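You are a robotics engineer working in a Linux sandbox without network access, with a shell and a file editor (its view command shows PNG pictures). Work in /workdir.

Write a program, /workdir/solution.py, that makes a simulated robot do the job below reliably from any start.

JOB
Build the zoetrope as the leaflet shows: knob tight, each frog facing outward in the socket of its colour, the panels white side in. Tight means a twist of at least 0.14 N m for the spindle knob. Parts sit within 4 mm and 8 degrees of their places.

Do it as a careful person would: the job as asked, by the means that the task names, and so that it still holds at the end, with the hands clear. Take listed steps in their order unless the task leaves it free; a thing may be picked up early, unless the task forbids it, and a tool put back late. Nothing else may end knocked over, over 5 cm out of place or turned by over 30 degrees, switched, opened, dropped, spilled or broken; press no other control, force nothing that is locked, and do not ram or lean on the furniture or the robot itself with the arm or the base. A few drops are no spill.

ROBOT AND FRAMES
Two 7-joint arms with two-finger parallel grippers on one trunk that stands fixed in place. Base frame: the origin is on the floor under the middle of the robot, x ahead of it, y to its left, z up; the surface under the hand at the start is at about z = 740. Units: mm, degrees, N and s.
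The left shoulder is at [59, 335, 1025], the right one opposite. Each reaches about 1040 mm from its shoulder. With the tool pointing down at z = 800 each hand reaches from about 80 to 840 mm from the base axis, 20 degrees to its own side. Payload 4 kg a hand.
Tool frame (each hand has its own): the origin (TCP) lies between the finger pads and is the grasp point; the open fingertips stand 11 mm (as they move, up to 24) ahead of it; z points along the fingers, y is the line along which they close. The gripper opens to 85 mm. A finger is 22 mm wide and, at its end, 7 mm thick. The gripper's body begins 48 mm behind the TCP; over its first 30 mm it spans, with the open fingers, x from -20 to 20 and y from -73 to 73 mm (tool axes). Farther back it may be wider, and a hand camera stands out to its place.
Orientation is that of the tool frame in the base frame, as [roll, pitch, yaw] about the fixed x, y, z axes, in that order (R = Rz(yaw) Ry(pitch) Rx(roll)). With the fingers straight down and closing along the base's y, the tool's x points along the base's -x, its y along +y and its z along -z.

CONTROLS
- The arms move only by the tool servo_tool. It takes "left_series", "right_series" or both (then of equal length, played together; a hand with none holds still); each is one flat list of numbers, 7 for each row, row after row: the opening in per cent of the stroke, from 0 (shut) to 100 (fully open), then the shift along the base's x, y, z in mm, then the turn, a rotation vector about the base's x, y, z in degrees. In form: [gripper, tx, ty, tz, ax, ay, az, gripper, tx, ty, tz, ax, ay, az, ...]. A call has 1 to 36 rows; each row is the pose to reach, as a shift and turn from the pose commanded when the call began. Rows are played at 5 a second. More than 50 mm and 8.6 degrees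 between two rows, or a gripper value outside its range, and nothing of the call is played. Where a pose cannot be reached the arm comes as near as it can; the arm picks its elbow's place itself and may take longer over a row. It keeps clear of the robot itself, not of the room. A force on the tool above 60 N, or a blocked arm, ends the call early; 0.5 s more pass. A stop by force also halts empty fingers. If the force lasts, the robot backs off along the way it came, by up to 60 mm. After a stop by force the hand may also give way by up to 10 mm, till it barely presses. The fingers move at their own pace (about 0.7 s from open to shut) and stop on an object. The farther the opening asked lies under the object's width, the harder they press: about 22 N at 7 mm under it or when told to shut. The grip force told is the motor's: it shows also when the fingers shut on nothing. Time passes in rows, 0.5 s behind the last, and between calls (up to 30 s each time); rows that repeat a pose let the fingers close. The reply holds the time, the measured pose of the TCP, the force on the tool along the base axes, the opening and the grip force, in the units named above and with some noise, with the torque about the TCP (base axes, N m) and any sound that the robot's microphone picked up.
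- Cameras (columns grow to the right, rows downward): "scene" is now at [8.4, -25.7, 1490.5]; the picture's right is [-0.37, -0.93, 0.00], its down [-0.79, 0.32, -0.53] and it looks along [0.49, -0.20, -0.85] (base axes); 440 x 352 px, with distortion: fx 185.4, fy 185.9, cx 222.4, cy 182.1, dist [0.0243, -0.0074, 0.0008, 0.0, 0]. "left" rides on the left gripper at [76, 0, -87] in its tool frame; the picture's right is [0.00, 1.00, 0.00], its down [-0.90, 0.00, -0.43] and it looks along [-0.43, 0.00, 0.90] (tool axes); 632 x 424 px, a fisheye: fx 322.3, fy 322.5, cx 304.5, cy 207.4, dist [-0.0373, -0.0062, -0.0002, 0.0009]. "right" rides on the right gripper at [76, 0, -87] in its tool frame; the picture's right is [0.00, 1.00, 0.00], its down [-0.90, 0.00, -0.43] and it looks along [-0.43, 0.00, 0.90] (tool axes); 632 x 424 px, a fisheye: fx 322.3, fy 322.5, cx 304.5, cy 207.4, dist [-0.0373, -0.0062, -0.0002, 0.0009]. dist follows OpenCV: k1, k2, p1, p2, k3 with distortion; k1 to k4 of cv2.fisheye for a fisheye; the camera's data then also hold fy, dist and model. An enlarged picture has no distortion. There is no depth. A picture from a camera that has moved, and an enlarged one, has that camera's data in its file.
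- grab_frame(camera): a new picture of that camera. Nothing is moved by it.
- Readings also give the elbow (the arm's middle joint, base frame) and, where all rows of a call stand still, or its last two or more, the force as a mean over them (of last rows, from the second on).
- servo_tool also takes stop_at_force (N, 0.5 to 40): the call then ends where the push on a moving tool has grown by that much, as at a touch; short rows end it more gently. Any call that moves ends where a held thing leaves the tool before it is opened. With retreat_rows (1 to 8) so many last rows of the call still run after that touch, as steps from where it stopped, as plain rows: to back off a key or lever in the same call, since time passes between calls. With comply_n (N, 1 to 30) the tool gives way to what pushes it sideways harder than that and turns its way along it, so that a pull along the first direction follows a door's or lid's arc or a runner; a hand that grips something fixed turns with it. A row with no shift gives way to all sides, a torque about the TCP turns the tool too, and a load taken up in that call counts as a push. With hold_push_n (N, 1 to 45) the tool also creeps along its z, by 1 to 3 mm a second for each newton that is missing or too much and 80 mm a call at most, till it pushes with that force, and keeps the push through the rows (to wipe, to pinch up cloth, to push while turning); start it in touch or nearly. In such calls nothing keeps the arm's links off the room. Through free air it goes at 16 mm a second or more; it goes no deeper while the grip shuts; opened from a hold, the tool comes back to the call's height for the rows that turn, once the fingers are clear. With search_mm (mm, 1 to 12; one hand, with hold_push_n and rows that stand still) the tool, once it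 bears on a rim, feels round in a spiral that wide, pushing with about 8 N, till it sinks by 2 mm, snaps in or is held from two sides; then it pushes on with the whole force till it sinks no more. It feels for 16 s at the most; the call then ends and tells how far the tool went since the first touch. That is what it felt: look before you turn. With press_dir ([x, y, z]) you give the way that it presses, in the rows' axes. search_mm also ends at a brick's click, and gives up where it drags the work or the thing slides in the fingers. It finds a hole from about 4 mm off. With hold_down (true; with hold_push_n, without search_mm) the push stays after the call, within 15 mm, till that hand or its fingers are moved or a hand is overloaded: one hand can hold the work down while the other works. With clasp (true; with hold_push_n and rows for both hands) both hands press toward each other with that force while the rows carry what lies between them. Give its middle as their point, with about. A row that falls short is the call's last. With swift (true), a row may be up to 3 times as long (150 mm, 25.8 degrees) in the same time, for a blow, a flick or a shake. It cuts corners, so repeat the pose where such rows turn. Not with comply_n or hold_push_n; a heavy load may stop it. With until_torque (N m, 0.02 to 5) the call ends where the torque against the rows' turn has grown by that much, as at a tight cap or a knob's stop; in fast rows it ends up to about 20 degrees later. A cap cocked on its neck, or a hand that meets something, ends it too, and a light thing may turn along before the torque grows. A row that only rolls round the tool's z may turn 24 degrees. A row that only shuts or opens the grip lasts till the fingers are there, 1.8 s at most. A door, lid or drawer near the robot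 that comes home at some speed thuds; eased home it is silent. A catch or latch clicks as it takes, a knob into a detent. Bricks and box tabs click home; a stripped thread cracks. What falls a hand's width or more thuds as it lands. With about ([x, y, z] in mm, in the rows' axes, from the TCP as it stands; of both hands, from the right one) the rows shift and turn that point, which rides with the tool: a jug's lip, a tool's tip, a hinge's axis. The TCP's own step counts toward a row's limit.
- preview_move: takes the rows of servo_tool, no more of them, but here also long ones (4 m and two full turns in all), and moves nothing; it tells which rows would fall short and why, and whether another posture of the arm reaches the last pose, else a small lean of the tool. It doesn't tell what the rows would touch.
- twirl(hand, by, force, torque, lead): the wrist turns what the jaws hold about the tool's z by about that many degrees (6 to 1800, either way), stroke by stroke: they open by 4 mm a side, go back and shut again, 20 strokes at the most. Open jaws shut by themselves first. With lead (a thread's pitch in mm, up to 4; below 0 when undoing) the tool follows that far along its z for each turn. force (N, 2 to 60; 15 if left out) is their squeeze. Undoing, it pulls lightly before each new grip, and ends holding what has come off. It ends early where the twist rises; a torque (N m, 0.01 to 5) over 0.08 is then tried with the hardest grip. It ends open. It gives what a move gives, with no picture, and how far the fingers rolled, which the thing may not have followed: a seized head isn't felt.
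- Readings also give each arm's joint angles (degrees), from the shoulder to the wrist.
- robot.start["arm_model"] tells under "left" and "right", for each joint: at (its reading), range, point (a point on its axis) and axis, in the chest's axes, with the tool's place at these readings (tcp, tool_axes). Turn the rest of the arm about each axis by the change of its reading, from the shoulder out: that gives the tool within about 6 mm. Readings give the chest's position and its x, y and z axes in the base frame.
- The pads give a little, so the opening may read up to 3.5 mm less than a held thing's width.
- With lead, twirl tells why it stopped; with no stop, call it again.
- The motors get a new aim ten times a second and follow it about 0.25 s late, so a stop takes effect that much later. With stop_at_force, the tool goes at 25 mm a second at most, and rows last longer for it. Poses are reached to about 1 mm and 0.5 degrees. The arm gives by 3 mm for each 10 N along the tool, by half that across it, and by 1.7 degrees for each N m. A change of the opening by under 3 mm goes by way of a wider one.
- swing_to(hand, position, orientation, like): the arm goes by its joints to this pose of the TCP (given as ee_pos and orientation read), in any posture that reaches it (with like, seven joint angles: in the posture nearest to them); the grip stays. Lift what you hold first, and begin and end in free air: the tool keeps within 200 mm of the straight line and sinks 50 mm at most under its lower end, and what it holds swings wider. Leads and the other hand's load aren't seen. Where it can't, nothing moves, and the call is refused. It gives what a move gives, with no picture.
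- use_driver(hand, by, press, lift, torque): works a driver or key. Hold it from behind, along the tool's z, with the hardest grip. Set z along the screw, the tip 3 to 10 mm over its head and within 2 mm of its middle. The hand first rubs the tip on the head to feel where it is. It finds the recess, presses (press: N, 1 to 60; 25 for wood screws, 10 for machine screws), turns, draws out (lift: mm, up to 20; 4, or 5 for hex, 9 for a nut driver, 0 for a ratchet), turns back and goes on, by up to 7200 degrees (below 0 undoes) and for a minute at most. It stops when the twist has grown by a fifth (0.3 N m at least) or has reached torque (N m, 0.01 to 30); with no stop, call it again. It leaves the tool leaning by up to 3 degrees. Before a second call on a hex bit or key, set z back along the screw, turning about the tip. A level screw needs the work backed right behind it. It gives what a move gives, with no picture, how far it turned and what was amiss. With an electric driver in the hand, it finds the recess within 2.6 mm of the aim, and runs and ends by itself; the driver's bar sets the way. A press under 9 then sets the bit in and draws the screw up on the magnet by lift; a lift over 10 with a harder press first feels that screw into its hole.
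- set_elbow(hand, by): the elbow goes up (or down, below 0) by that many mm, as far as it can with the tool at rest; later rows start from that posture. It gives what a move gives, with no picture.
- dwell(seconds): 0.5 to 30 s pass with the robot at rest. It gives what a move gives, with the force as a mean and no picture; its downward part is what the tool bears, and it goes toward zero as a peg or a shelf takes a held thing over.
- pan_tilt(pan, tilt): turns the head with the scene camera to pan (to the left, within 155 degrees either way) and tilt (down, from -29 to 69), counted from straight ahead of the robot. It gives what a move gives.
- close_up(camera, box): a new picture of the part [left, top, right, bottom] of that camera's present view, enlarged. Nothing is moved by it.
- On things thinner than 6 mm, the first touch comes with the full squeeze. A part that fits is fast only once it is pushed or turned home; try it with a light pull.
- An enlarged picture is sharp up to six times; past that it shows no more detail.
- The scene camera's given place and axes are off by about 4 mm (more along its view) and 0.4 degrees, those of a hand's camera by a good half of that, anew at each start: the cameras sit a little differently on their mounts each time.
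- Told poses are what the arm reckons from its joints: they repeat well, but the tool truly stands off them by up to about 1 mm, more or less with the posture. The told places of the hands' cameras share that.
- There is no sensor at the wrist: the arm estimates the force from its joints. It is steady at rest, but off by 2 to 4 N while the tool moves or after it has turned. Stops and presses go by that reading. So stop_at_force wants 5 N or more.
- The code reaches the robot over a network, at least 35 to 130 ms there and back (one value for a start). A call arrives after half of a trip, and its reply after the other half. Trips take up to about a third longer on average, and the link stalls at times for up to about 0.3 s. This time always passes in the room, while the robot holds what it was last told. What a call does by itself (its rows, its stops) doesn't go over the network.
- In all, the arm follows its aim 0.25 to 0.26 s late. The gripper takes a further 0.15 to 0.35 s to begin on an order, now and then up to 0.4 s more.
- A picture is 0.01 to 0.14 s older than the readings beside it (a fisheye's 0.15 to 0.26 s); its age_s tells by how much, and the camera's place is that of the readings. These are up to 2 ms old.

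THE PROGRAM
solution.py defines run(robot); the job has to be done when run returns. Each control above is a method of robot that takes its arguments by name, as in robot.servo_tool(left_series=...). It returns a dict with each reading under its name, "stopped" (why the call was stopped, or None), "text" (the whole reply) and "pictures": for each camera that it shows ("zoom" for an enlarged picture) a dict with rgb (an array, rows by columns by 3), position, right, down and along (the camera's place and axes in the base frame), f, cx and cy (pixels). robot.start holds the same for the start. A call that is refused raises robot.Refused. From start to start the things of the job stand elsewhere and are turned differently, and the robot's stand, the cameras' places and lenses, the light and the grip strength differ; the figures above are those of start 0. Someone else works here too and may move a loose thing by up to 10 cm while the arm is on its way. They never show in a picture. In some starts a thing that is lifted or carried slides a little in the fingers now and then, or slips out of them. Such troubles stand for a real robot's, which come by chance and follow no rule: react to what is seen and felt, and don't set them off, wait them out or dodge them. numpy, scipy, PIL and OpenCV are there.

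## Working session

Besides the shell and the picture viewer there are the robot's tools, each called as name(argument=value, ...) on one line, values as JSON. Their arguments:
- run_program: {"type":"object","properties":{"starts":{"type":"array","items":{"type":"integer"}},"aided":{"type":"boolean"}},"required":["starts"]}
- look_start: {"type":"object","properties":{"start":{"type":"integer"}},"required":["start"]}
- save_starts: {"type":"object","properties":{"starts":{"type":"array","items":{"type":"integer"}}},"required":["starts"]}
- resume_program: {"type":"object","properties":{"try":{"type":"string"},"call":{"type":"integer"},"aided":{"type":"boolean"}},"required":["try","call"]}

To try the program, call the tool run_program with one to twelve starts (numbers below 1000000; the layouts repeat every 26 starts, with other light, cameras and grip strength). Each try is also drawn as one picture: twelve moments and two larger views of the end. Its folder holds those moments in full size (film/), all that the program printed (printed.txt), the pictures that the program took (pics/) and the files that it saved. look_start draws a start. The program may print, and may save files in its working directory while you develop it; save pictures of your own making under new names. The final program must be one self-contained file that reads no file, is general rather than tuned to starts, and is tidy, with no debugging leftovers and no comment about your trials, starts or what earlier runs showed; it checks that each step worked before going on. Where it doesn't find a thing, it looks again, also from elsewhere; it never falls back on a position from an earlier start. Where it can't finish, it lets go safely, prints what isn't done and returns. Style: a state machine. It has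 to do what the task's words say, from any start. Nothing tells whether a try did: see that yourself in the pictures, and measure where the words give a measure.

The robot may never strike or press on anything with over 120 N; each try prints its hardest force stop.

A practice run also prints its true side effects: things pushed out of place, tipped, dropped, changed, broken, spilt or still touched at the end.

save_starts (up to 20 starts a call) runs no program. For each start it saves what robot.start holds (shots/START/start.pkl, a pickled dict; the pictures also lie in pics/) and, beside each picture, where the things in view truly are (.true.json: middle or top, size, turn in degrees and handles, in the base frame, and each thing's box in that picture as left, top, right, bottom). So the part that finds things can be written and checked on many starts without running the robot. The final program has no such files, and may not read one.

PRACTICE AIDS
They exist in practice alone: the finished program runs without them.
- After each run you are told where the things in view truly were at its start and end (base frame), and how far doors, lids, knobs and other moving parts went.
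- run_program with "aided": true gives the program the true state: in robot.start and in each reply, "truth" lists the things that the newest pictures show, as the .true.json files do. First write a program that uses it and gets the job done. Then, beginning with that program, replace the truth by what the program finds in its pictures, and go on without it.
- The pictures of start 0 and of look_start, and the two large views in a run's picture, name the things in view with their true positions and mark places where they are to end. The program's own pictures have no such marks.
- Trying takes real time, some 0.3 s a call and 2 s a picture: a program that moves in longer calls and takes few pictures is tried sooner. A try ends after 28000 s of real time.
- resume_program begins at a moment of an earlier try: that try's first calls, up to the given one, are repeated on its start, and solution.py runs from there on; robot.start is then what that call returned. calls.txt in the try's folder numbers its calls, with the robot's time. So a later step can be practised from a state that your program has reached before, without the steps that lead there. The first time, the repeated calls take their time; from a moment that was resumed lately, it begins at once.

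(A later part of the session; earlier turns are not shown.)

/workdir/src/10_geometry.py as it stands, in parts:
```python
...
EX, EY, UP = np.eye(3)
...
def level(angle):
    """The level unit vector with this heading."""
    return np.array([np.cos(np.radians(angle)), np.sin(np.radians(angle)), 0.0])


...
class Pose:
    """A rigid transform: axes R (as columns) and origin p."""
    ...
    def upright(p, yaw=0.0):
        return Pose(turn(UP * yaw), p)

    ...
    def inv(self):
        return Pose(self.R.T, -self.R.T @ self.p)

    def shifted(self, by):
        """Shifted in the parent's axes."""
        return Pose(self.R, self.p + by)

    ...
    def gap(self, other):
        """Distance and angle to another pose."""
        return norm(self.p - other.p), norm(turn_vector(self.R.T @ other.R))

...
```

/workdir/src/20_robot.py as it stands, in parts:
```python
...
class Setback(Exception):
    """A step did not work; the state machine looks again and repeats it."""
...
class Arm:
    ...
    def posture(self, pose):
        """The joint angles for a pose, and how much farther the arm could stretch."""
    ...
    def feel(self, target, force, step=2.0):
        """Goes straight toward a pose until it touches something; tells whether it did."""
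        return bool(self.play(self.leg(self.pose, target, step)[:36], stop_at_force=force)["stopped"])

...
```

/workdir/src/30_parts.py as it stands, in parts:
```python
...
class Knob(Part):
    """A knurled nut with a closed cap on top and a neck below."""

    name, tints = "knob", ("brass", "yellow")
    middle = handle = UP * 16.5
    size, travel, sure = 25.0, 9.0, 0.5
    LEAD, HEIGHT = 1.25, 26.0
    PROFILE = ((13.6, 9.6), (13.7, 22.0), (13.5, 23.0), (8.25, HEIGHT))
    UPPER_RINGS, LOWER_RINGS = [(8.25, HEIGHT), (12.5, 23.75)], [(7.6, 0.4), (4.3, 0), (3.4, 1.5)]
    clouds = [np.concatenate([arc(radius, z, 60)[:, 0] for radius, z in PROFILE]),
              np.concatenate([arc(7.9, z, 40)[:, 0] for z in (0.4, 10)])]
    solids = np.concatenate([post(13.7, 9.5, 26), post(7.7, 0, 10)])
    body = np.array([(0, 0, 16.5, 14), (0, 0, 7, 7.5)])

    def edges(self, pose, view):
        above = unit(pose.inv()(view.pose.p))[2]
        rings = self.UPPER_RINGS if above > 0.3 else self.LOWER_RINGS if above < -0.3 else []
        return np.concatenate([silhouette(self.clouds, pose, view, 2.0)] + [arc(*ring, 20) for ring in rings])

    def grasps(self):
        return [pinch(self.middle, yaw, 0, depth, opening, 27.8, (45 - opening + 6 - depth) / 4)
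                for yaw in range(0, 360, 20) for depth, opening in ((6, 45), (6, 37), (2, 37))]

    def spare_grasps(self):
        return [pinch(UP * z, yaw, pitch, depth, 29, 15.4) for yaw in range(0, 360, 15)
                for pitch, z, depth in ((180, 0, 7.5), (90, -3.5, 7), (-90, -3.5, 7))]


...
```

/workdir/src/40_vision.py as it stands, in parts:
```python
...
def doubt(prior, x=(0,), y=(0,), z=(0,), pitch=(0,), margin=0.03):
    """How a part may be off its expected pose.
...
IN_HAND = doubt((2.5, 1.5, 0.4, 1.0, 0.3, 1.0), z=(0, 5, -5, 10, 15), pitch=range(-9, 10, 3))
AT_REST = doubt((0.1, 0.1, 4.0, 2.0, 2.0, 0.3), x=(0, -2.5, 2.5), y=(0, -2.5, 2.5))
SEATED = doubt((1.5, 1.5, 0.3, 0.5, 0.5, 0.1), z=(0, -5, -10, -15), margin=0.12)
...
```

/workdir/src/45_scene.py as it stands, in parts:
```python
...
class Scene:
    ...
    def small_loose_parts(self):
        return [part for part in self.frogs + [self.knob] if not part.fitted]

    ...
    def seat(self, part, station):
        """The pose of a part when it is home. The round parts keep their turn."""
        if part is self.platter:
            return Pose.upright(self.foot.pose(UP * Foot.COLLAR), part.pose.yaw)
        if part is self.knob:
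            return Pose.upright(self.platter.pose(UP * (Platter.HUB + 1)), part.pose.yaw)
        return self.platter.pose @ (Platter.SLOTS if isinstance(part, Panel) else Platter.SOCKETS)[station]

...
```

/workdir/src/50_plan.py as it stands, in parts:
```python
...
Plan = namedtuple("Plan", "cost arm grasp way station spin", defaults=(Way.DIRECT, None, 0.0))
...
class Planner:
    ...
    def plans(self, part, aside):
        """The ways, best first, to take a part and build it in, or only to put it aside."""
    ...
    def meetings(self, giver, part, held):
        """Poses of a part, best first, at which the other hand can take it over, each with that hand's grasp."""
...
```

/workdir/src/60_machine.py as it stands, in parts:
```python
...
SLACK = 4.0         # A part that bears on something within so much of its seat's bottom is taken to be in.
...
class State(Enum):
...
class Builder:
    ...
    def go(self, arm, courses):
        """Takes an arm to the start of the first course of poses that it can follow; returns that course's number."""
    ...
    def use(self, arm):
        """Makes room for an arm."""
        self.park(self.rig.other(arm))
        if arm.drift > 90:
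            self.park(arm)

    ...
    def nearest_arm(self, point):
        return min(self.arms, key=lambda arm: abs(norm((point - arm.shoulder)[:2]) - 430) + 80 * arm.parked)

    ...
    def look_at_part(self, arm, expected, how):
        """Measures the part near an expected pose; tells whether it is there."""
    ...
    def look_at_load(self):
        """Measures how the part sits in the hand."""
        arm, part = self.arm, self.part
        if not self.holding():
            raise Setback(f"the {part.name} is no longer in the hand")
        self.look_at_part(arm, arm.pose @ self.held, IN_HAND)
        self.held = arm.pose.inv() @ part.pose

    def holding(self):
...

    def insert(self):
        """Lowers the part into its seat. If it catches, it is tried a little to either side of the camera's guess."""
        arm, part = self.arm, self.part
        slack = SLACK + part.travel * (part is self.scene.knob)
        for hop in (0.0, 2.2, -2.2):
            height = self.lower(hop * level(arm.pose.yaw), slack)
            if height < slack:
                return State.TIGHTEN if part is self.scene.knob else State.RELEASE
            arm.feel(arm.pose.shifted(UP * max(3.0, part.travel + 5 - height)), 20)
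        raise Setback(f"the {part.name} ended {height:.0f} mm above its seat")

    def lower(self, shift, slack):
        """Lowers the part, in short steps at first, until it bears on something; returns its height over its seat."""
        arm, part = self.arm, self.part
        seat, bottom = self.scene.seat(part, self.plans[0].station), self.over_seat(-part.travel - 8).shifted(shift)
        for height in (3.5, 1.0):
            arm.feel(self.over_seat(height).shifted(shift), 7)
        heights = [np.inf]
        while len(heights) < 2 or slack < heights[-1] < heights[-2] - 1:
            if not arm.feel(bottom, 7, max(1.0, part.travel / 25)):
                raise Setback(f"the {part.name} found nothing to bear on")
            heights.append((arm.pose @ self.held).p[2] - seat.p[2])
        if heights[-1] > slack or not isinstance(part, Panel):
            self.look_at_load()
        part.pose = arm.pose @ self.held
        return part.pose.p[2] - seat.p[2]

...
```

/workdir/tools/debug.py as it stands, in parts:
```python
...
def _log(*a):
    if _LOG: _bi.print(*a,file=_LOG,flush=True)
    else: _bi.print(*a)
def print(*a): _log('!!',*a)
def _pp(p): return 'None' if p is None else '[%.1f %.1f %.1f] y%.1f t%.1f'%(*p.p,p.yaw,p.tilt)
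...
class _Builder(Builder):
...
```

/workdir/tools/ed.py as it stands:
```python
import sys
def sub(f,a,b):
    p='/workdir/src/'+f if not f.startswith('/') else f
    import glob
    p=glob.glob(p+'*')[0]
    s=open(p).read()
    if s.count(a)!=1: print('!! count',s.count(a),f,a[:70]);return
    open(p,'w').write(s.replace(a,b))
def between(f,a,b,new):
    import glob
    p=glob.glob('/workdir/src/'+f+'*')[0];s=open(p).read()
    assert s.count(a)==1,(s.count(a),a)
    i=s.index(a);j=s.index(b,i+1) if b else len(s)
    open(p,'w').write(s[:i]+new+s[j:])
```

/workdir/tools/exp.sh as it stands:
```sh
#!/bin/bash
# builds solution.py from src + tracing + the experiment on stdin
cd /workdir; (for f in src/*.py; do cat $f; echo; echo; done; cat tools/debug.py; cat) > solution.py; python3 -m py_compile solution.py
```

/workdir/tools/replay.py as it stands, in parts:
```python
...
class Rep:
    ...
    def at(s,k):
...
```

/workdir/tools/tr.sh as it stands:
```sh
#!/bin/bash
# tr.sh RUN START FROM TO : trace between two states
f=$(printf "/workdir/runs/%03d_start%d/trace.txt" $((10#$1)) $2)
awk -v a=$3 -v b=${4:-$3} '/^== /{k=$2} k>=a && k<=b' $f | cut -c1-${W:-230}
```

```bash
cd /workdir/tools && cat > tq.sh <<'E'
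#!/bin/bash
# tq.sh RUN START FROM TO : compact trace
W=${W:-175} /workdir/tools/tr.sh $1 $2 $3 ${4:-$3} | sed -E "s/\{'stop_at_force': ([0-9]+)\}/f\1/; s/\{'stopped': 'stopped in/STOP/; s/ servo / /; s/ frog//; s/ q\[[^]]*\]//; s/ T-?[0-9.]+//; s/ +/ /g" | grep -v ' pic '
E
chmod +x tq.sh; ./tq.sh 20 15 66 70
```

```text
== 66 CARRY blue right t690.1 w1107 [487.1 256.7 739.9] y102.3 t0.0 m0.95 
 #335 t695.3 r [640.2,-162.7,920.2] [-180.0,-15.2,37.2] F[-2.5,-0.4,-0.6] w27.9 
 platter [590.1 -201.3 771.5] y172.3 t0.0 d [-0.5 -0.3 0.1] 0.0
 refit m0.99 d[0.1 0.4 1.5] r[-0. -0.6 0. ] tip [-0.4 0.4 1.5]
 #338 t698.0 r [639.9,-162.6,874.3] [-180.0,-15.1,37.2] F[-0.7,-0.4,0.1] w27.9 
 platter [590.6 -201.4 771.7] y172.3 t0.0 d [ 0.5 -0.1 0.2] -0.0
 refit m0.96 d[-0.1 0.1 -0.8] r[ 0. 0. -0.] tip [-0. 0.1 -0.8]
 #341 t699.9 r [639.8,-163.7,866.9] [179.9,-15.9,37.2] F[-0.9,1.3,0.0] w27.9 
== 67 INSERT blue right t699.9 w1120 [642.5 -161.3 802.9] y37.2 t0.4 m0.95 c0.0 st5 spin0.0
 #342 t701.0 r [639.9,-163.0,862.6] [179.9,-15.4,37.6] F[-1.4,1.1,-1.0] w27.9 f7 
 #343 t701.8 r [640.3,-163.1,861.7] [179.9,-15.4,37.6] F[0.3,-0.5,0.5] w27.9 f7 
 #344 t704.2 r [640.6,-163.5,857.6] [-179.9,-15.5,37.2] F[0.4,-1.0,2.0] w27.9 f7 STOP row 9 (right ha
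 #345 t706.3 r [640.3,-163.5,857.3] [-179.9,-15.5,37.2] F[-0.3,-0.6,0.3] w27.9 f7 STOP row 7 (right ha
 refit m0.95 d[ 0. -0.2 0.5] r[ 0. -0. -0.1] tip [ 0. -0.3 0.5]
!! insert: the blue ended 8 mm above its seat
== 68 RECOVER blue right t706.3 w1127 [643.0 -161.6 785.4] y37.3 t0.1 m0.95 
 #347 t708.9 r [641.0,-163.1,921.7] [-179.9,-15.6,37.2] F[-0.2,-2.3,-2.6] w27.9 
== 69 CARRY blue right t708.9 w1129 [643.0 -161.6 785.4] y37.3 t0.1 m0.95 
 #349 t710.4 r [640.1,-163.2,922.0] [-179.9,-15.6,37.2] F[0.3,-3.0,-2.9] w27.9 
 platter [590.9 -201.6 772.6] y172.3 t0.0 d [ 0.3 -0.2 0.9] -0.0
 refit m0.98 d[0. 0.1 0.5] r[-0.1 -0.4 0. ] tip [-0.4 0.1 0.5]
 #352 t713.1 r [640.3,-163.9,875.5] [179.8,-15.8,37.2] F[-1.2,-0.5,-1.2] w27.9 
 platter [590.0 -201.2 771.4] y172.3 t0.0 d [-0.9 0.4 -1.1] -0.0
 refit m0.96 d[-0.1 -0.2 -0.3] r[-0.1 0.3 -0.1] tip [ 0.2 -0.1 -0.2]
 #355 t715.0 r [639.9,-162.5,866.6] [-179.8,-15.5,37.1] F[0.1,-1.4,-3.1] w27.9 
== 70 INSERT blue right t715.0 w1139 [643.5 -162.1 803.4] y37.3 t0.4 m0.95 c0.0 st5 spin0.0
 #356 t715.9 r [639.8,-163.6,864.2] [-179.8,-15.5,37.1] F[-0.1,0.2,0.2] w27.9 f7 
 #357 t716.9 r [640.0,-163.4,861.9] [-179.8,-15.5,37.1] F[0.7,0.4,-0.3] w27.9 f7 
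 #358 t720.9 r [639.1,-162.9,848.9] [-179.9,-16.0,37.1] F[-0.8,-0.8,2.9] w27.9 f7 STOP row 17 (right
 refit m0.94 d[0. 0.6 0.1] r[-0. -0.3 0.2] tip [-0.3 0.6 0.1]
```

```bash
cd /workdir/tools && python3 - <<'E'
from ed import *
sub('30','25.0, 9.0, 0.5','25.0, 9.0, 0.55')
between('60','    def insert(self):','    def lower','''    def insert(self):
        """Lowers the part into its seat. If it catches, it is lifted and tried a little to each side."""
        arm, part = self.arm, self.part
        shift, slack = np.zeros(3), SLACK + part.travel * (part is self.scene.knob)
        for bearing in (0, 180, 90, 270, 0):
            height = self.lower(shift, slack)
            if height < slack:
                return State.TIGHTEN if part is self.scene.knob else State.RELEASE
            arm.feel(arm.pose.shifted(UP * max(3.0, part.travel + 5 - height)), 20)
            shift = level(arm.pose.yaw + bearing) * (1.0 if height < part.travel - 1 else 2.4)
        raise Setback(f"the {part.name} ended {height:.0f} mm above its seat")

''')
sub('60','''        if heights[-1] > slack or not isinstance(part, Panel):
            self.look_at_load()
''','''        if heights[-1] > slack or isinstance(part, Frog):
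            if not self.look_at_load():
                raise Setback(f"the {part.name} has turned in the fingers")
''')
sub('60','''        """Measures how the part sits in the hand."""''','''        """Measures how the part sits in the hand; tells whether it was made out."""''')
sub('60','''        self.look_at_part(arm, arm.pose @ self.held, IN_HAND)
        self.held = arm.pose.inv() @ part.pose
''','''        seen = any(self.look_at_part(arm, arm.pose @ self.held, how) for how in (IN_HAND, TWISTED))
        self.held = arm.pose.inv() @ part.pose
        return seen
''')
sub('40','AT_REST = doubt','TWISTED = doubt((0.5, 1.5, 0.4, 1.0, 0.1, 1.0), z=(0, 7, -7), pitch=range(-48, 49, 8))\nAT_REST = doubt')
E
cat > /tmp/e_hand.py <<'E'
_TMAX=900
def _choose(b):
    if not b.surveyed: return State.PREPARE if b.setbacks<3 else State.FINISH
    if b.held: return State.RECOVER
    c=[p for p in b.scene.small_loose_parts() if p.pose and p.pose.tilt>20 and p.setbacks<3]
    if not c: return State.FINISH
    b.part=c[0];b.aside=False;b.arm=(b.planner.plans(b.part,False) or [Plan(90,b.nearest_arm(b.part.place),None)])[0].arm
    return State.LOCATE
def _carry(b):
    b.look_at_load();b.use(b.arm);_log('    held',_pp(b.held));p=b.part
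    p.pose=Pose.upright(p.pose.p*(1,1,0)+UP*900,p.pose.yaw)
    b.go(b.arm,[[Pose.upright(p.pose.p,y)@b.held.inv()] for y in sorted(range(0,360,30),key=lambda y:b.arm.pose.gap(Pose.upright(p.pose.p,y)@b.held.inv())[1])])
    return State.SET_ASIDE
_Builder.choose=_choose;_Builder.carry=_carry
E
./exp.sh < /tmp/e_hand.py; for a in "24" "5" "4" "20"; do k=$(grep 'HAND_OVER' ../runs/020_start$a/trace.txt | head -1 | cut -d' ' -f2); python3 - <<E
from replay import *
from replay import _pp
R=Rep(20,$a);b,st=R.at($k);t=time.time();m=b.planner.meetings(b.arm,b.part,b.held);print($a,$k,b.part.name,b.arm.side,len(m),time.time()-t)
for pose,g in m[:2]: print('  ',_pp(pose),'give',(pose@b.held.inv()).R[:,2],b.arm.posture(pose@b.held.inv())[0],'take',(pose@g.tool).R[:,2],g.cost)
E
done
```

```text
24 40 orange frog right 30 0.4582207202911377
   [400.0 0.0 980.0] y-90.0 t25.0 give [ 0.   0.6 -0.8] [ 22.5  14.6   0.  109.  -43.3  50.5  94.1] take [-0.  -0.6 -0.8] 2.0
   [400.0 90.0 980.0] y-90.0 t25.0 give [ 0.   0.6 -0.8] [ 34.2  19.7   0.  101.4 -41.5  45.6  82.2] take [-0.  -0.6 -0.8] 2.0
5 61 red frog left 30 0.7037603855133057
   [470.0 90.0 980.0] y0.0 t90.0 give [-0.2 -0.9 -0.5] [ -4.7  36.7   0.   99.9 -59.6  79.9 115. ] take [-0.  1. -0.] 0.0
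   [470.0 0.0 980.0] y0.0 t90.0 give [-0.3 -0.9 -0.4] [  5.8  44.3   0.   90.3 -64.   84.1  92. ] take [-0.  1. -0.] 0.0
4 89 pink frog left 30 1.041926383972168
   [470.0 90.0 980.0] y0.0 t90.0 give [-0.1 -1.  -0.2] [ -9.2  43.    0.  106.9 -70.5  84.7 130.2] take [-0.  1. -0.] 0.0
   [470.0 0.0 980.0] y0.0 t90.0 give [-0.2 -1.  -0.2] [  2.4  46.3   0.  102.9 -77.6  83.9 108.3] take [-0.  1. -0.] 0.0
20 110 purple frog right 30 1.308701753616333
   [470.0 0.0 980.0] y172.9 t45.0 give [ 0.2  0.7 -0.7] [ 17.1  18.2   0.  112.7 -65.4  42.6 -63. ] take [-0.  -0.7 -0.7] 0.0
   [470.0 -90.0 980.0] y172.9 t45.0 give [ 0.2  0.7 -0.7] [  3.   16.5   0.  115.5 -61.3  51.6 -55.4] take [-0.  -0.7 -0.7] 0.0
```

run_program(starts=[1,4,5,16,18,23,24], aided=true)

```text
start 1: the program ran to its end; ended at 181 s after 89 calls; force stops 0; side effects: none; picture: runs/021_start1/film.png
truly, at the start (base frame, mm): zoetrope foot middle [573.0, -94.0, 781.0], turned 103.0 degrees; zoetrope platter middle [581.0, -414.0, 771.0], turned -92.0 degrees; hopping frog middle [649.0, 67.0, 761.0], turned -148.0 degrees; drum panel middle [422.0, 310.0, 801.0], turned -90.0 degrees; hopping frog middle [415.0, -53.0, 767.0], turned -16.0 degrees; drum panel middle [460.0, 310.0, 801.0], turned -90.0 degrees; hopping frog middle [717.0, 166.0, 773.0], turned -94.0 degrees; drum panel middle [498.0, 310.0, 801.0], turned -90.0 degrees; hopping frog middle [413.0, 181.0, 788.0], turned 71.0 degrees; drum panel middle [536.0, 310.0, 801.0], turned -90.0 degrees; hopping frog middle [552.0, 62.0, 754.0], turned -105.0 degrees; drum panel middle [574.0, 310.0, 801.0], turned -90.0 degrees; drum panel middle [612.0, 310.0, 801.0], turned -90.0 degrees; hopping frog middle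 [494.0, 194.0, 781.0], turned -90.0 degrees; drum panel middle [650.0, 310.0, 801.0], turned -90.0 degrees; hopping frog middle [440.0, 66.0, 764.0], turned -20.0 degrees
truly, at the end (base frame, mm): zoetrope foot middle [573.0, -94.0, 781.0], turned 103.0 degrees; zoetrope platter middle [581.0, -414.0, 771.0], turned -92.0 degrees; hopping frog middle [649.0, 67.0, 761.0], turned -148.0 degrees; drum panel middle [422.0, 310.0, 801.0], turned -90.0 degrees; hopping frog middle [415.0, -53.0, 767.0], turned -16.0 degrees; drum panel middle [460.0, 310.0, 801.0], turned -90.0 degrees; hopping frog middle [717.0, 166.0, 773.0], turned -94.0 degrees; drum panel middle [498.0, 310.0, 801.0], turned -90.0 degrees; hopping frog middle [413.0, 181.0, 788.0], turned 71.0 degrees; drum panel middle [536.0, 310.0, 801.0], turned -90.0 degrees; hopping frog middle [557.0, 129.0, 790.0], turned 90.0 degrees; drum panel middle [574.0, 310.0, 801.0], turned -90.0 degrees; hopping frog middle [722.0, 348.0, 776.0], turned 94.0 degrees; drum panel middle [612.0, 310.0, 801.0], turned -90.0 degrees; hopping frog middle [494.0, 194.0, 781.0], turned -90.0 degrees; drum panel middle [650.0, 310.0, 801.0], turned -90.0 degrees
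0 fitted loca:orange loca:blue

start 4: the program ran to its end; ended at 187 s after 90 calls; force stops 0; side effects: none; picture: runs/021_start4/film.png
truly, at the start (base frame, mm): zoetrope foot middle [576.0, -28.0, 781.0], turned 98.0 degrees; zoetrope platter middle [592.0, -386.0, 771.0], turned 87.0 degrees; hopping frog middle [783.0, 363.0, 761.0], turned 27.0 degrees; drum panel middle [422.0, 360.0, 801.0], turned -90.0 degrees; hopping frog middle [571.0, 458.0, 767.0], turned -65.0 degrees; drum panel middle [460.0, 360.0, 801.0], turned -90.0 degrees; hopping frog middle [427.0, 5.0, 773.0], turned -10.0 degrees; drum panel middle [498.0, 360.0, 801.0], turned -90.0 degrees; hopping frog middle [561.0, 275.0, 788.0], turned 177.0 degrees; drum panel middle [536.0, 360.0, 801.0], turned -90.0 degrees; hopping frog middle [426.0, -133.0, 779.0], turned 131.0 degrees; drum panel middle [574.0, 360.0, 801.0], turned -90.0 degrees; hopping frog middle [385.0, 333.0, 776.0], turned 79.0 degrees; drum panel middle [612.0, 360.0, 801.0], turned -90.0 degrees; hopping frog middle [369.0, 124.0, 770.0], turned -161.0 degrees; drum panel middle [650.0, 360.0, 801.0], turned -90.0 degrees
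truly, at the end (base frame, mm): zoetrope foot middle [576.0, -28.0, 781.0], turned 98.0 degrees; zoetrope platter middle [592.0, -386.0, 771.0], turned 87.0 degrees; hopping frog middle [783.0, 363.0, 761.0], turned 27.0 degrees; drum panel middle [422.0, 360.0, 801.0], turned -90.0 degrees; hopping frog middle [571.0, 458.0, 767.0], turned -65.0 degrees; drum panel middle [460.0, 360.0, 801.0], turned -90.0 degrees; hopping frog middle [427.0, 5.0, 773.0], turned -10.0 degrees; drum panel middle [498.0, 360.0, 801.0], turned -90.0 degrees; hopping frog middle [561.0, 275.0, 788.0], turned 177.0 degrees; drum panel middle [536.0, 360.0, 801.0], turned -90.0 degrees; hopping frog middle [426.0, -133.0, 779.0], turned 131.0 degrees; drum panel middle [574.0, 360.0, 801.0], turned -90.0 degrees; hopping frog middle [385.0, 333.0, 776.0], turned 79.0 degrees; drum panel middle [612.0, 360.0, 801.0], turned -90.0 degrees; hopping frog middle [369.0, 124.0, 770.0], turned -161.0 degrees; drum panel middle [650.0, 360.0, 801.0], turned -90.0 degrees
0 fitted loca:teal loca:purple

start 5: the program ran to its end; ended at 211 s after 96 calls; force stops 0; side effects: none; picture: runs/021_start5/film.png
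truly, at the start (base frame, mm): zoetrope foot middle [505.0, -233.0, 781.0], turned -85.0 degrees; zoetrope platter middle [554.0, -658.0, 771.0], turned -20.0 degrees; hopping frog middle [548.0, -121.0, 757.0], turned -64.0 degrees; drum panel middle [322.0, 160.0, 801.0], turned -90.0 degrees; hopping frog middle [395.0, 238.0, 767.0], turned 40.0 degrees; drum panel middle [360.0, 160.0, 801.0], turned -90.0 degrees; hopping frog middle [646.0, 19.0, 773.0], turned -76.0 degrees; drum panel middle [398.0, 160.0, 801.0], turned -90.0 degrees; hopping frog middle [276.0, -179.0, 777.0], turned -72.0 degrees; drum panel middle [436.0, 160.0, 801.0], turned -90.0 degrees; hopping frog middle [285.0, 64.0, 779.0], turned -85.0 degrees; drum panel middle [474.0, 160.0, 801.0], turned -90.0 degrees; hopping frog middle [306.0, 251.0, 776.0], turned 111.0 degrees; drum panel middle [512.0, 160.0, 801.0], turned -90.0 degrees; hopping frog middle [356.0, -344.0, 770.0], turned 120.0 degrees; drum panel middle [550.0, 160.0, 801.0], turned -90.0 degrees
truly, at the end (base frame, mm): zoetrope foot middle [505.0, -233.0, 781.0], turned -85.0 degrees; zoetrope platter middle [554.0, -658.0, 771.0], turned -20.0 degrees; hopping frog middle [455.0, 19.0, 772.0], turned 150.0 degrees; drum panel middle [322.0, 160.0, 801.0], turned -90.0 degrees; hopping frog middle [395.0, 238.0, 767.0], turned 40.0 degrees; drum panel middle [360.0, 160.0, 801.0], turned -90.0 degrees; hopping frog middle [646.0, 19.0, 773.0], turned -76.0 degrees; drum panel middle [398.0, 160.0, 801.0], turned -90.0 degrees; hopping frog middle [276.0, -179.0, 777.0], turned -72.0 degrees; drum panel middle [436.0, 160.0, 801.0], turned -90.0 degrees; hopping frog middle [285.0, 64.0, 779.0], turned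 -85.0 degrees; drum panel middle [474.0, 160.0, 801.0], turned -90.0 degrees; hopping frog middle [306.0, 251.0, 776.0], turned 111.0 degrees; drum panel middle [512.0, 160.0, 801.0], turned -90.0 degrees; hopping frog middle [356.0, -344.0, 770.0], turned 120.0 degrees; drum panel middle [550.0, 160.0, 801.0], turned -90.0 degrees
0 fitted loca:teal loca:blue

start 16: the program ran to its end; ended at 158 s after 82 calls; force stops 0; side effects: none; picture: runs/021_start16/film.png
truly, at the start (base frame, mm): zoetrope foot middle [331.0, -235.0, 781.0], turned -165.0 degrees; zoetrope platter middle [356.0, -657.0, 771.0], turned -68.0 degrees; hopping frog middle [461.0, 256.0, 761.0], turned 75.0 degrees; drum panel middle [272.0, 160.0, 801.0], turned -90.0 degrees; hopping frog middle [312.0, -81.0, 767.0], turned 161.0 degrees; drum panel middle [310.0, 160.0, 801.0], turned -90.0 degrees; hopping frog middle [580.0, 208.0, 773.0], turned 32.0 degrees; drum panel middle [348.0, 160.0, 801.0], turned -90.0 degrees; hopping frog middle [256.0, 40.0, 788.0], turned -15.0 degrees; drum panel middle [386.0, 160.0, 801.0], turned -90.0 degrees; hopping frog middle [579.0, 75.0, 779.0], turned 128.0 degrees; drum panel middle [424.0, 160.0, 801.0], turned -90.0 degrees; hopping frog middle [494.0, 38.0, 787.0], turned 61.0 degrees; drum panel middle [462.0, 160.0, 801.0], turned -90.0 degrees; hopping frog middle [511.0, -122.0, 770.0], turned 157.0 degrees; drum panel middle [500.0, 160.0, 801.0], turned -90.0 degrees
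truly, at the end (base frame, mm): zoetrope foot middle [331.0, -235.0, 781.0], turned -165.0 degrees; zoetrope platter middle [356.0, -657.0, 771.0], turned -68.0 degrees; hopping frog middle [461.0, 256.0, 761.0], turned 75.0 degrees; drum panel middle [272.0, 160.0, 801.0], turned -90.0 degrees; hopping frog middle [312.0, -81.0, 767.0], turned 161.0 degrees; drum panel middle [310.0, 160.0, 801.0], turned -90.0 degrees; hopping frog middle [580.0, 208.0, 773.0], turned 32.0 degrees; drum panel middle [348.0, 160.0, 801.0], turned -90.0 degrees; hopping frog middle [256.0, 40.0, 788.0], turned -15.0 degrees; drum panel middle [386.0, 160.0, 801.0], turned -90.0 degrees; hopping frog middle [579.0, 75.0, 779.0], turned 128.0 degrees; drum panel middle [424.0, 160.0, 801.0], turned -90.0 degrees; hopping frog middle [494.0, 38.0, 787.0], turned 61.0 degrees; drum panel middle [462.0, 160.0, 801.0], turned -90.0 degrees; hopping frog middle [511.0, -122.0, 770.0], turned 157.0 degrees; drum panel middle [500.0, 160.0, 801.0], turned -90.0 degrees
0 fitted

start 18: the program ran to its end; ended at 190 s after 93 calls; force stops 0; side effects: none; picture: runs/021_start18/film.png
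truly, at the start (base frame, mm): zoetrope foot middle [500.0, -118.0, 781.0], turned -13.0 degrees; zoetrope platter middle [432.0, -441.0, 771.0], turned -155.0 degrees; hopping frog middle [328.0, -4.0, 761.0], turned -26.0 degrees; drum panel middle [370.0, 317.0, 801.0], turned -90.0 degrees; hopping frog middle [613.0, 26.0, 767.0], turned 74.0 degrees; drum panel middle [408.0, 317.0, 801.0], turned -90.0 degrees; hopping frog middle [671.0, 184.0, 773.0], turned -65.0 degrees; drum panel middle [446.0, 317.0, 801.0], turned -90.0 degrees; hopping frog middle [338.0, 116.0, 777.0], turned 54.0 degrees; drum panel middle [484.0, 317.0, 801.0], turned -90.0 degrees; hopping frog middle [349.0, 392.0, 779.0], turned 142.0 degrees; drum panel middle [522.0, 317.0, 801.0], turned -90.0 degrees; hopping frog middle [549.0, -7.0, 761.0], turned 73.0 degrees; drum panel middle [560.0, 317.0, 801.0], turned -90.0 degrees; hopping frog middle [646.0, -65.0, 770.0], turned -56.0 degrees; drum panel middle [598.0, 317.0, 801.0], turned -90.0 degrees
truly, at the end (base frame, mm): zoetrope foot middle [500.0, -118.0, 781.0], turned -13.0 degrees; zoetrope platter middle [432.0, -441.0, 771.0], turned -155.0 degrees; hopping frog middle [328.0, -4.0, 761.0], turned -26.0 degrees; drum panel middle [370.0, 317.0, 801.0], turned -90.0 degrees; hopping frog middle [613.0, 26.0, 767.0], turned 74.0 degrees; drum panel middle [408.0, 317.0, 801.0], turned -90.0 degrees; hopping frog middle [671.0, 184.0, 773.0], turned -65.0 degrees; drum panel middle [446.0, 317.0, 801.0], turned -90.0 degrees; hopping frog middle [338.0, 116.0, 777.0], turned 54.0 degrees; drum panel middle [484.0, 317.0, 801.0], turned -90.0 degrees; hopping frog middle [349.0, 392.0, 779.0], turned 142.0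 degrees; drum panel middle [522.0, 317.0, 801.0], turned -90.0 degrees; hopping frog middle [386.0, 56.0, 776.0], turned 180.0 degrees; drum panel middle [560.0, 317.0, 801.0], turned -90.0 degrees; hopping frog middle [646.0, -65.0, 770.0], turned -56.0 degrees; drum panel middle [598.0, 317.0, 801.0], turned -90.0 degrees
0 fitted loca:green loca:teal

start 23: the program ran to its end; ended at 222 s after 115 calls; force stops 0; side effects: none; picture: runs/021_start23/film.png
truly, at the start (base frame, mm): zoetrope foot middle [402.0, -150.0, 781.0], turned -1.0 degrees; zoetrope platter middle [437.0, -526.0, 771.0], turned -88.0 degrees; hopping frog middle [416.0, -5.0, 761.0], turned 175.0 degrees; drum panel middle [276.0, 275.0, 801.0], turned -90.0 degrees; hopping frog middle [255.0, 83.0, 778.0], turned 69.0 degrees; drum panel middle [314.0, 275.0, 801.0], turned -90.0 degrees; hopping frog middle [374.0, -57.0, 758.0], turned -105.0 degrees; drum panel middle [352.0, 275.0, 801.0], turned -90.0 degrees; hopping frog middle [612.0, 293.0, 777.0], turned -175.0 degrees; drum panel middle [390.0, 275.0, 801.0], turned -90.0 degrees; hopping frog middle [277.0, -130.0, 779.0], turned 70.0 degrees; drum panel middle [428.0, 275.0, 801.0], turned -90.0 degrees; hopping frog middle [616.0, 164.0, 776.0], turned -148.0 degrees; drum panel middle [466.0, 275.0, 801.0], turned -90.0 degrees; hopping frog middle [412.0, 348.0, 770.0], turned 151.0 degrees; drum panel middle [504.0, 275.0, 801.0], turned -90.0 degrees
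truly, at the end (base frame, mm): zoetrope foot middle [402.0, -150.0, 781.0], turned -1.0 degrees; zoetrope platter middle [437.0, -526.0, 771.0], turned -88.0 degrees; hopping frog middle [416.0, -5.0, 761.0], turned 175.0 degrees; drum panel middle [276.0, 275.0, 801.0], turned -90.0 degrees; hopping frog middle [255.0, 83.0, 778.0], turned 69.0 degrees; drum panel middle [314.0, 275.0, 801.0], turned -90.0 degrees; hopping frog middle [409.0, 95.0, 784.0], turned 0.0 degrees; drum panel middle [352.0, 275.0, 801.0], turned -90.0 degrees; hopping frog middle [612.0, 293.0, 777.0], turned -175.0 degrees; drum panel middle [390.0, 275.0, 801.0], turned -90.0 degrees; hopping frog middle [277.0, -130.0, 779.0], turned 70.0 degrees; drum panel middle [428.0, 275.0, 801.0], turned -90.0 degrees; hopping frog middle [616.0, 164.0, 776.0], turned -148.0 degrees; drum panel middle [466.0, 275.0, 801.0], turned -90.0 degrees; hopping frog middle [412.0, 348.0, 770.0], turned 151.0 degrees; drum panel middle [504.0, 275.0, 801.0], turned -90.0 degrees
0 fitted hand:yellow loca:purple

start 24: the program ran to its end; ended at 536 s after 268 calls; force stops 0; side effects: none; picture: runs/021_start24/film.png
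truly, at the start (base frame, mm): zoetrope foot middle [515.0, -255.0, 781.0], turned -94.0 degrees; zoetrope platter middle [395.0, -567.0, 771.0], turned 120.0 degrees; hopping frog middle [548.0, -88.0, 761.0], turned -2.0 degrees; drum panel middle [322.0, 160.0, 801.0], turned -90.0 degrees; hopping frog middle [330.0, -223.0, 756.0], turned -169.0 degrees; drum panel middle [360.0, 160.0, 801.0], turned -90.0 degrees; hopping frog middle [661.0, 125.0, 773.0], turned -54.0 degrees; drum panel middle [398.0, 160.0, 801.0], turned -90.0 degrees; hopping frog middle [348.0, -301.0, 758.0], turned 0.0 degrees; drum panel middle [436.0, 160.0, 801.0], turned -90.0 degrees; hopping frog middle [327.0, -348.0, 752.0], turned -169.0 degrees; drum panel middle [474.0, 160.0, 801.0], turned -90.0 degrees; hopping frog middle [317.0, 256.0, 776.0], turned -98.0 degrees; drum panel middle [512.0, 160.0, 801.0], turned -90.0 degrees; hopping frog middle [334.0, -183.0, 753.0], turned 144.0 degrees; drum panel middle [550.0, 160.0, 801.0], turned -90.0 degrees
truly, at the end (base frame, mm): zoetrope foot middle [515.0, -255.0, 781.0], turned -94.0 degrees; zoetrope platter middle [395.0, -567.0, 771.0], turned 120.0 degrees; hopping frog middle [454.0, 22.0, 772.0], turned -1.0 degrees; drum panel middle [322.0, 160.0, 801.0], turned -90.0 degrees; hopping frog middle [375.0, -101.0, 767.0], turned 180.0 degrees; drum panel middle [360.0, 160.0, 801.0], turned -90.0 degrees; hopping frog middle [661.0, 125.0, 773.0], turned -54.0 degrees; drum panel middle [398.0, 160.0, 801.0], turned -90.0 degrees; hopping frog middle [515.0, 21.0, 788.0], turned 180.0 degrees; drum panel middle [436.0, 160.0, 801.0], turned -90.0 degrees; hopping frog middle [394.0, 19.0, 790.0], turned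 179.0 degrees; drum panel middle [474.0, 160.0, 801.0], turned -90.0 degrees; hopping frog middle [317.0, 256.0, 776.0], turned -98.0 degrees; drum panel middle [512.0, 160.0, 801.0], turned -90.0 degrees; hopping frog middle [335.0, -160.0, 770.0], turned 0.0 degrees; drum panel middle [550.0, 160.0, 801.0], turned -90.0 degrees
0 fitted plan:green
```

```bash
cd /workdir; ls; ls tools src; wc -l src/*; cat tools/exp.sh tools/final.sh tools/st.sh tools/tq.sh; ls -d runs/* 2>/dev/null | tail -5
```

```text
__pycache__
backup
pics
runs
shots
solution.py
src
start0
tools
src:
00_head.py
10_geometry.py
15_colour.py
20_robot.py
30_parts.py
40_vision.py
45_scene.py
50_plan.py
60_machine.py

tools:
base.py
c1.py
c2.py
c3.py
cal8.pkl
cal8f.pkl
collect.py
debug.py
ed.py
exp.sh
f1.py
final.sh
fit1.py
fit2.py
fit3.py
fit4.py
fit5.py
fit6.py
fit7.py
g1.py
g2.py
k1.py
k2.py
k3.py
k4.py
k5.py
k6.py
k7.py
kin.py
lib.py
mont.py
moves.py
p1.py
p2.py
pics.py
replay.py
rerun.py
s1.py
s2.py
s3.py
slides.py
st.sh
t1.py
t2.py
tq.sh
tr.sh
truth.py
v1.py
w1.py
w2.py
w3.py
w4.py
w5.py
x.py
    18 src/00_head.py
   453 src/10_geometry.py
    60 src/15_colour.py
   245 src/20_robot.py
   332 src/30_parts.py
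   330 src/40_vision.py
   247 src/45_scene.py
   216 src/50_plan.py
   544 src/60_machine.py
  2445 total
#!/bin/bash
# builds solution.py from src + tracing + the experiment on stdin
cd /workdir; (for f in src/*.py; do cat $f; echo; echo; done; cat tools/debug.py; cat) > solution.py; python3 -m py_compile solution.py
#!/bin/bash
cd /workdir; python3 - <<'P'
import glob
open('solution.py','w').write('\n\n\n'.join(open(f).read().strip('\n') for f in sorted(glob.glob('src/*.py')))+'\n')
P
python3 -m py_compile solution.py; wc -l solution.py
#!/bin/bash
# st.sh RUN START [FROM TO]: states, setbacks and fits only
W=${W:-125} /workdir/tools/tr.sh $1 $2 ${3:-0} ${4:-9999} | grep -v '^  #' | grep -v 'CHOOSE\|RECOVER\| PLAN ' | sed -E 's/ w[0-9]+ / /; s/ frog//; s/ +/ /g'
#!/bin/bash
# tq.sh RUN START FROM TO : compact trace
W=${W:-175} /workdir/tools/tr.sh $1 $2 $3 ${4:-$3} | sed -E "s/\{'stop_at_force': ([0-9]+)\}/f\1/; s/\{'stopped': 'stopped in/STOP/; s/ servo / /; s/ frog//; s/ q\[[^]]*\]//; s/ T-?[0-9.]+//; s/ +/ /g" | grep -v ' pic '
runs/021_start18
runs/021_start23
runs/021_start24
runs/021_start4
runs/021_start5
```

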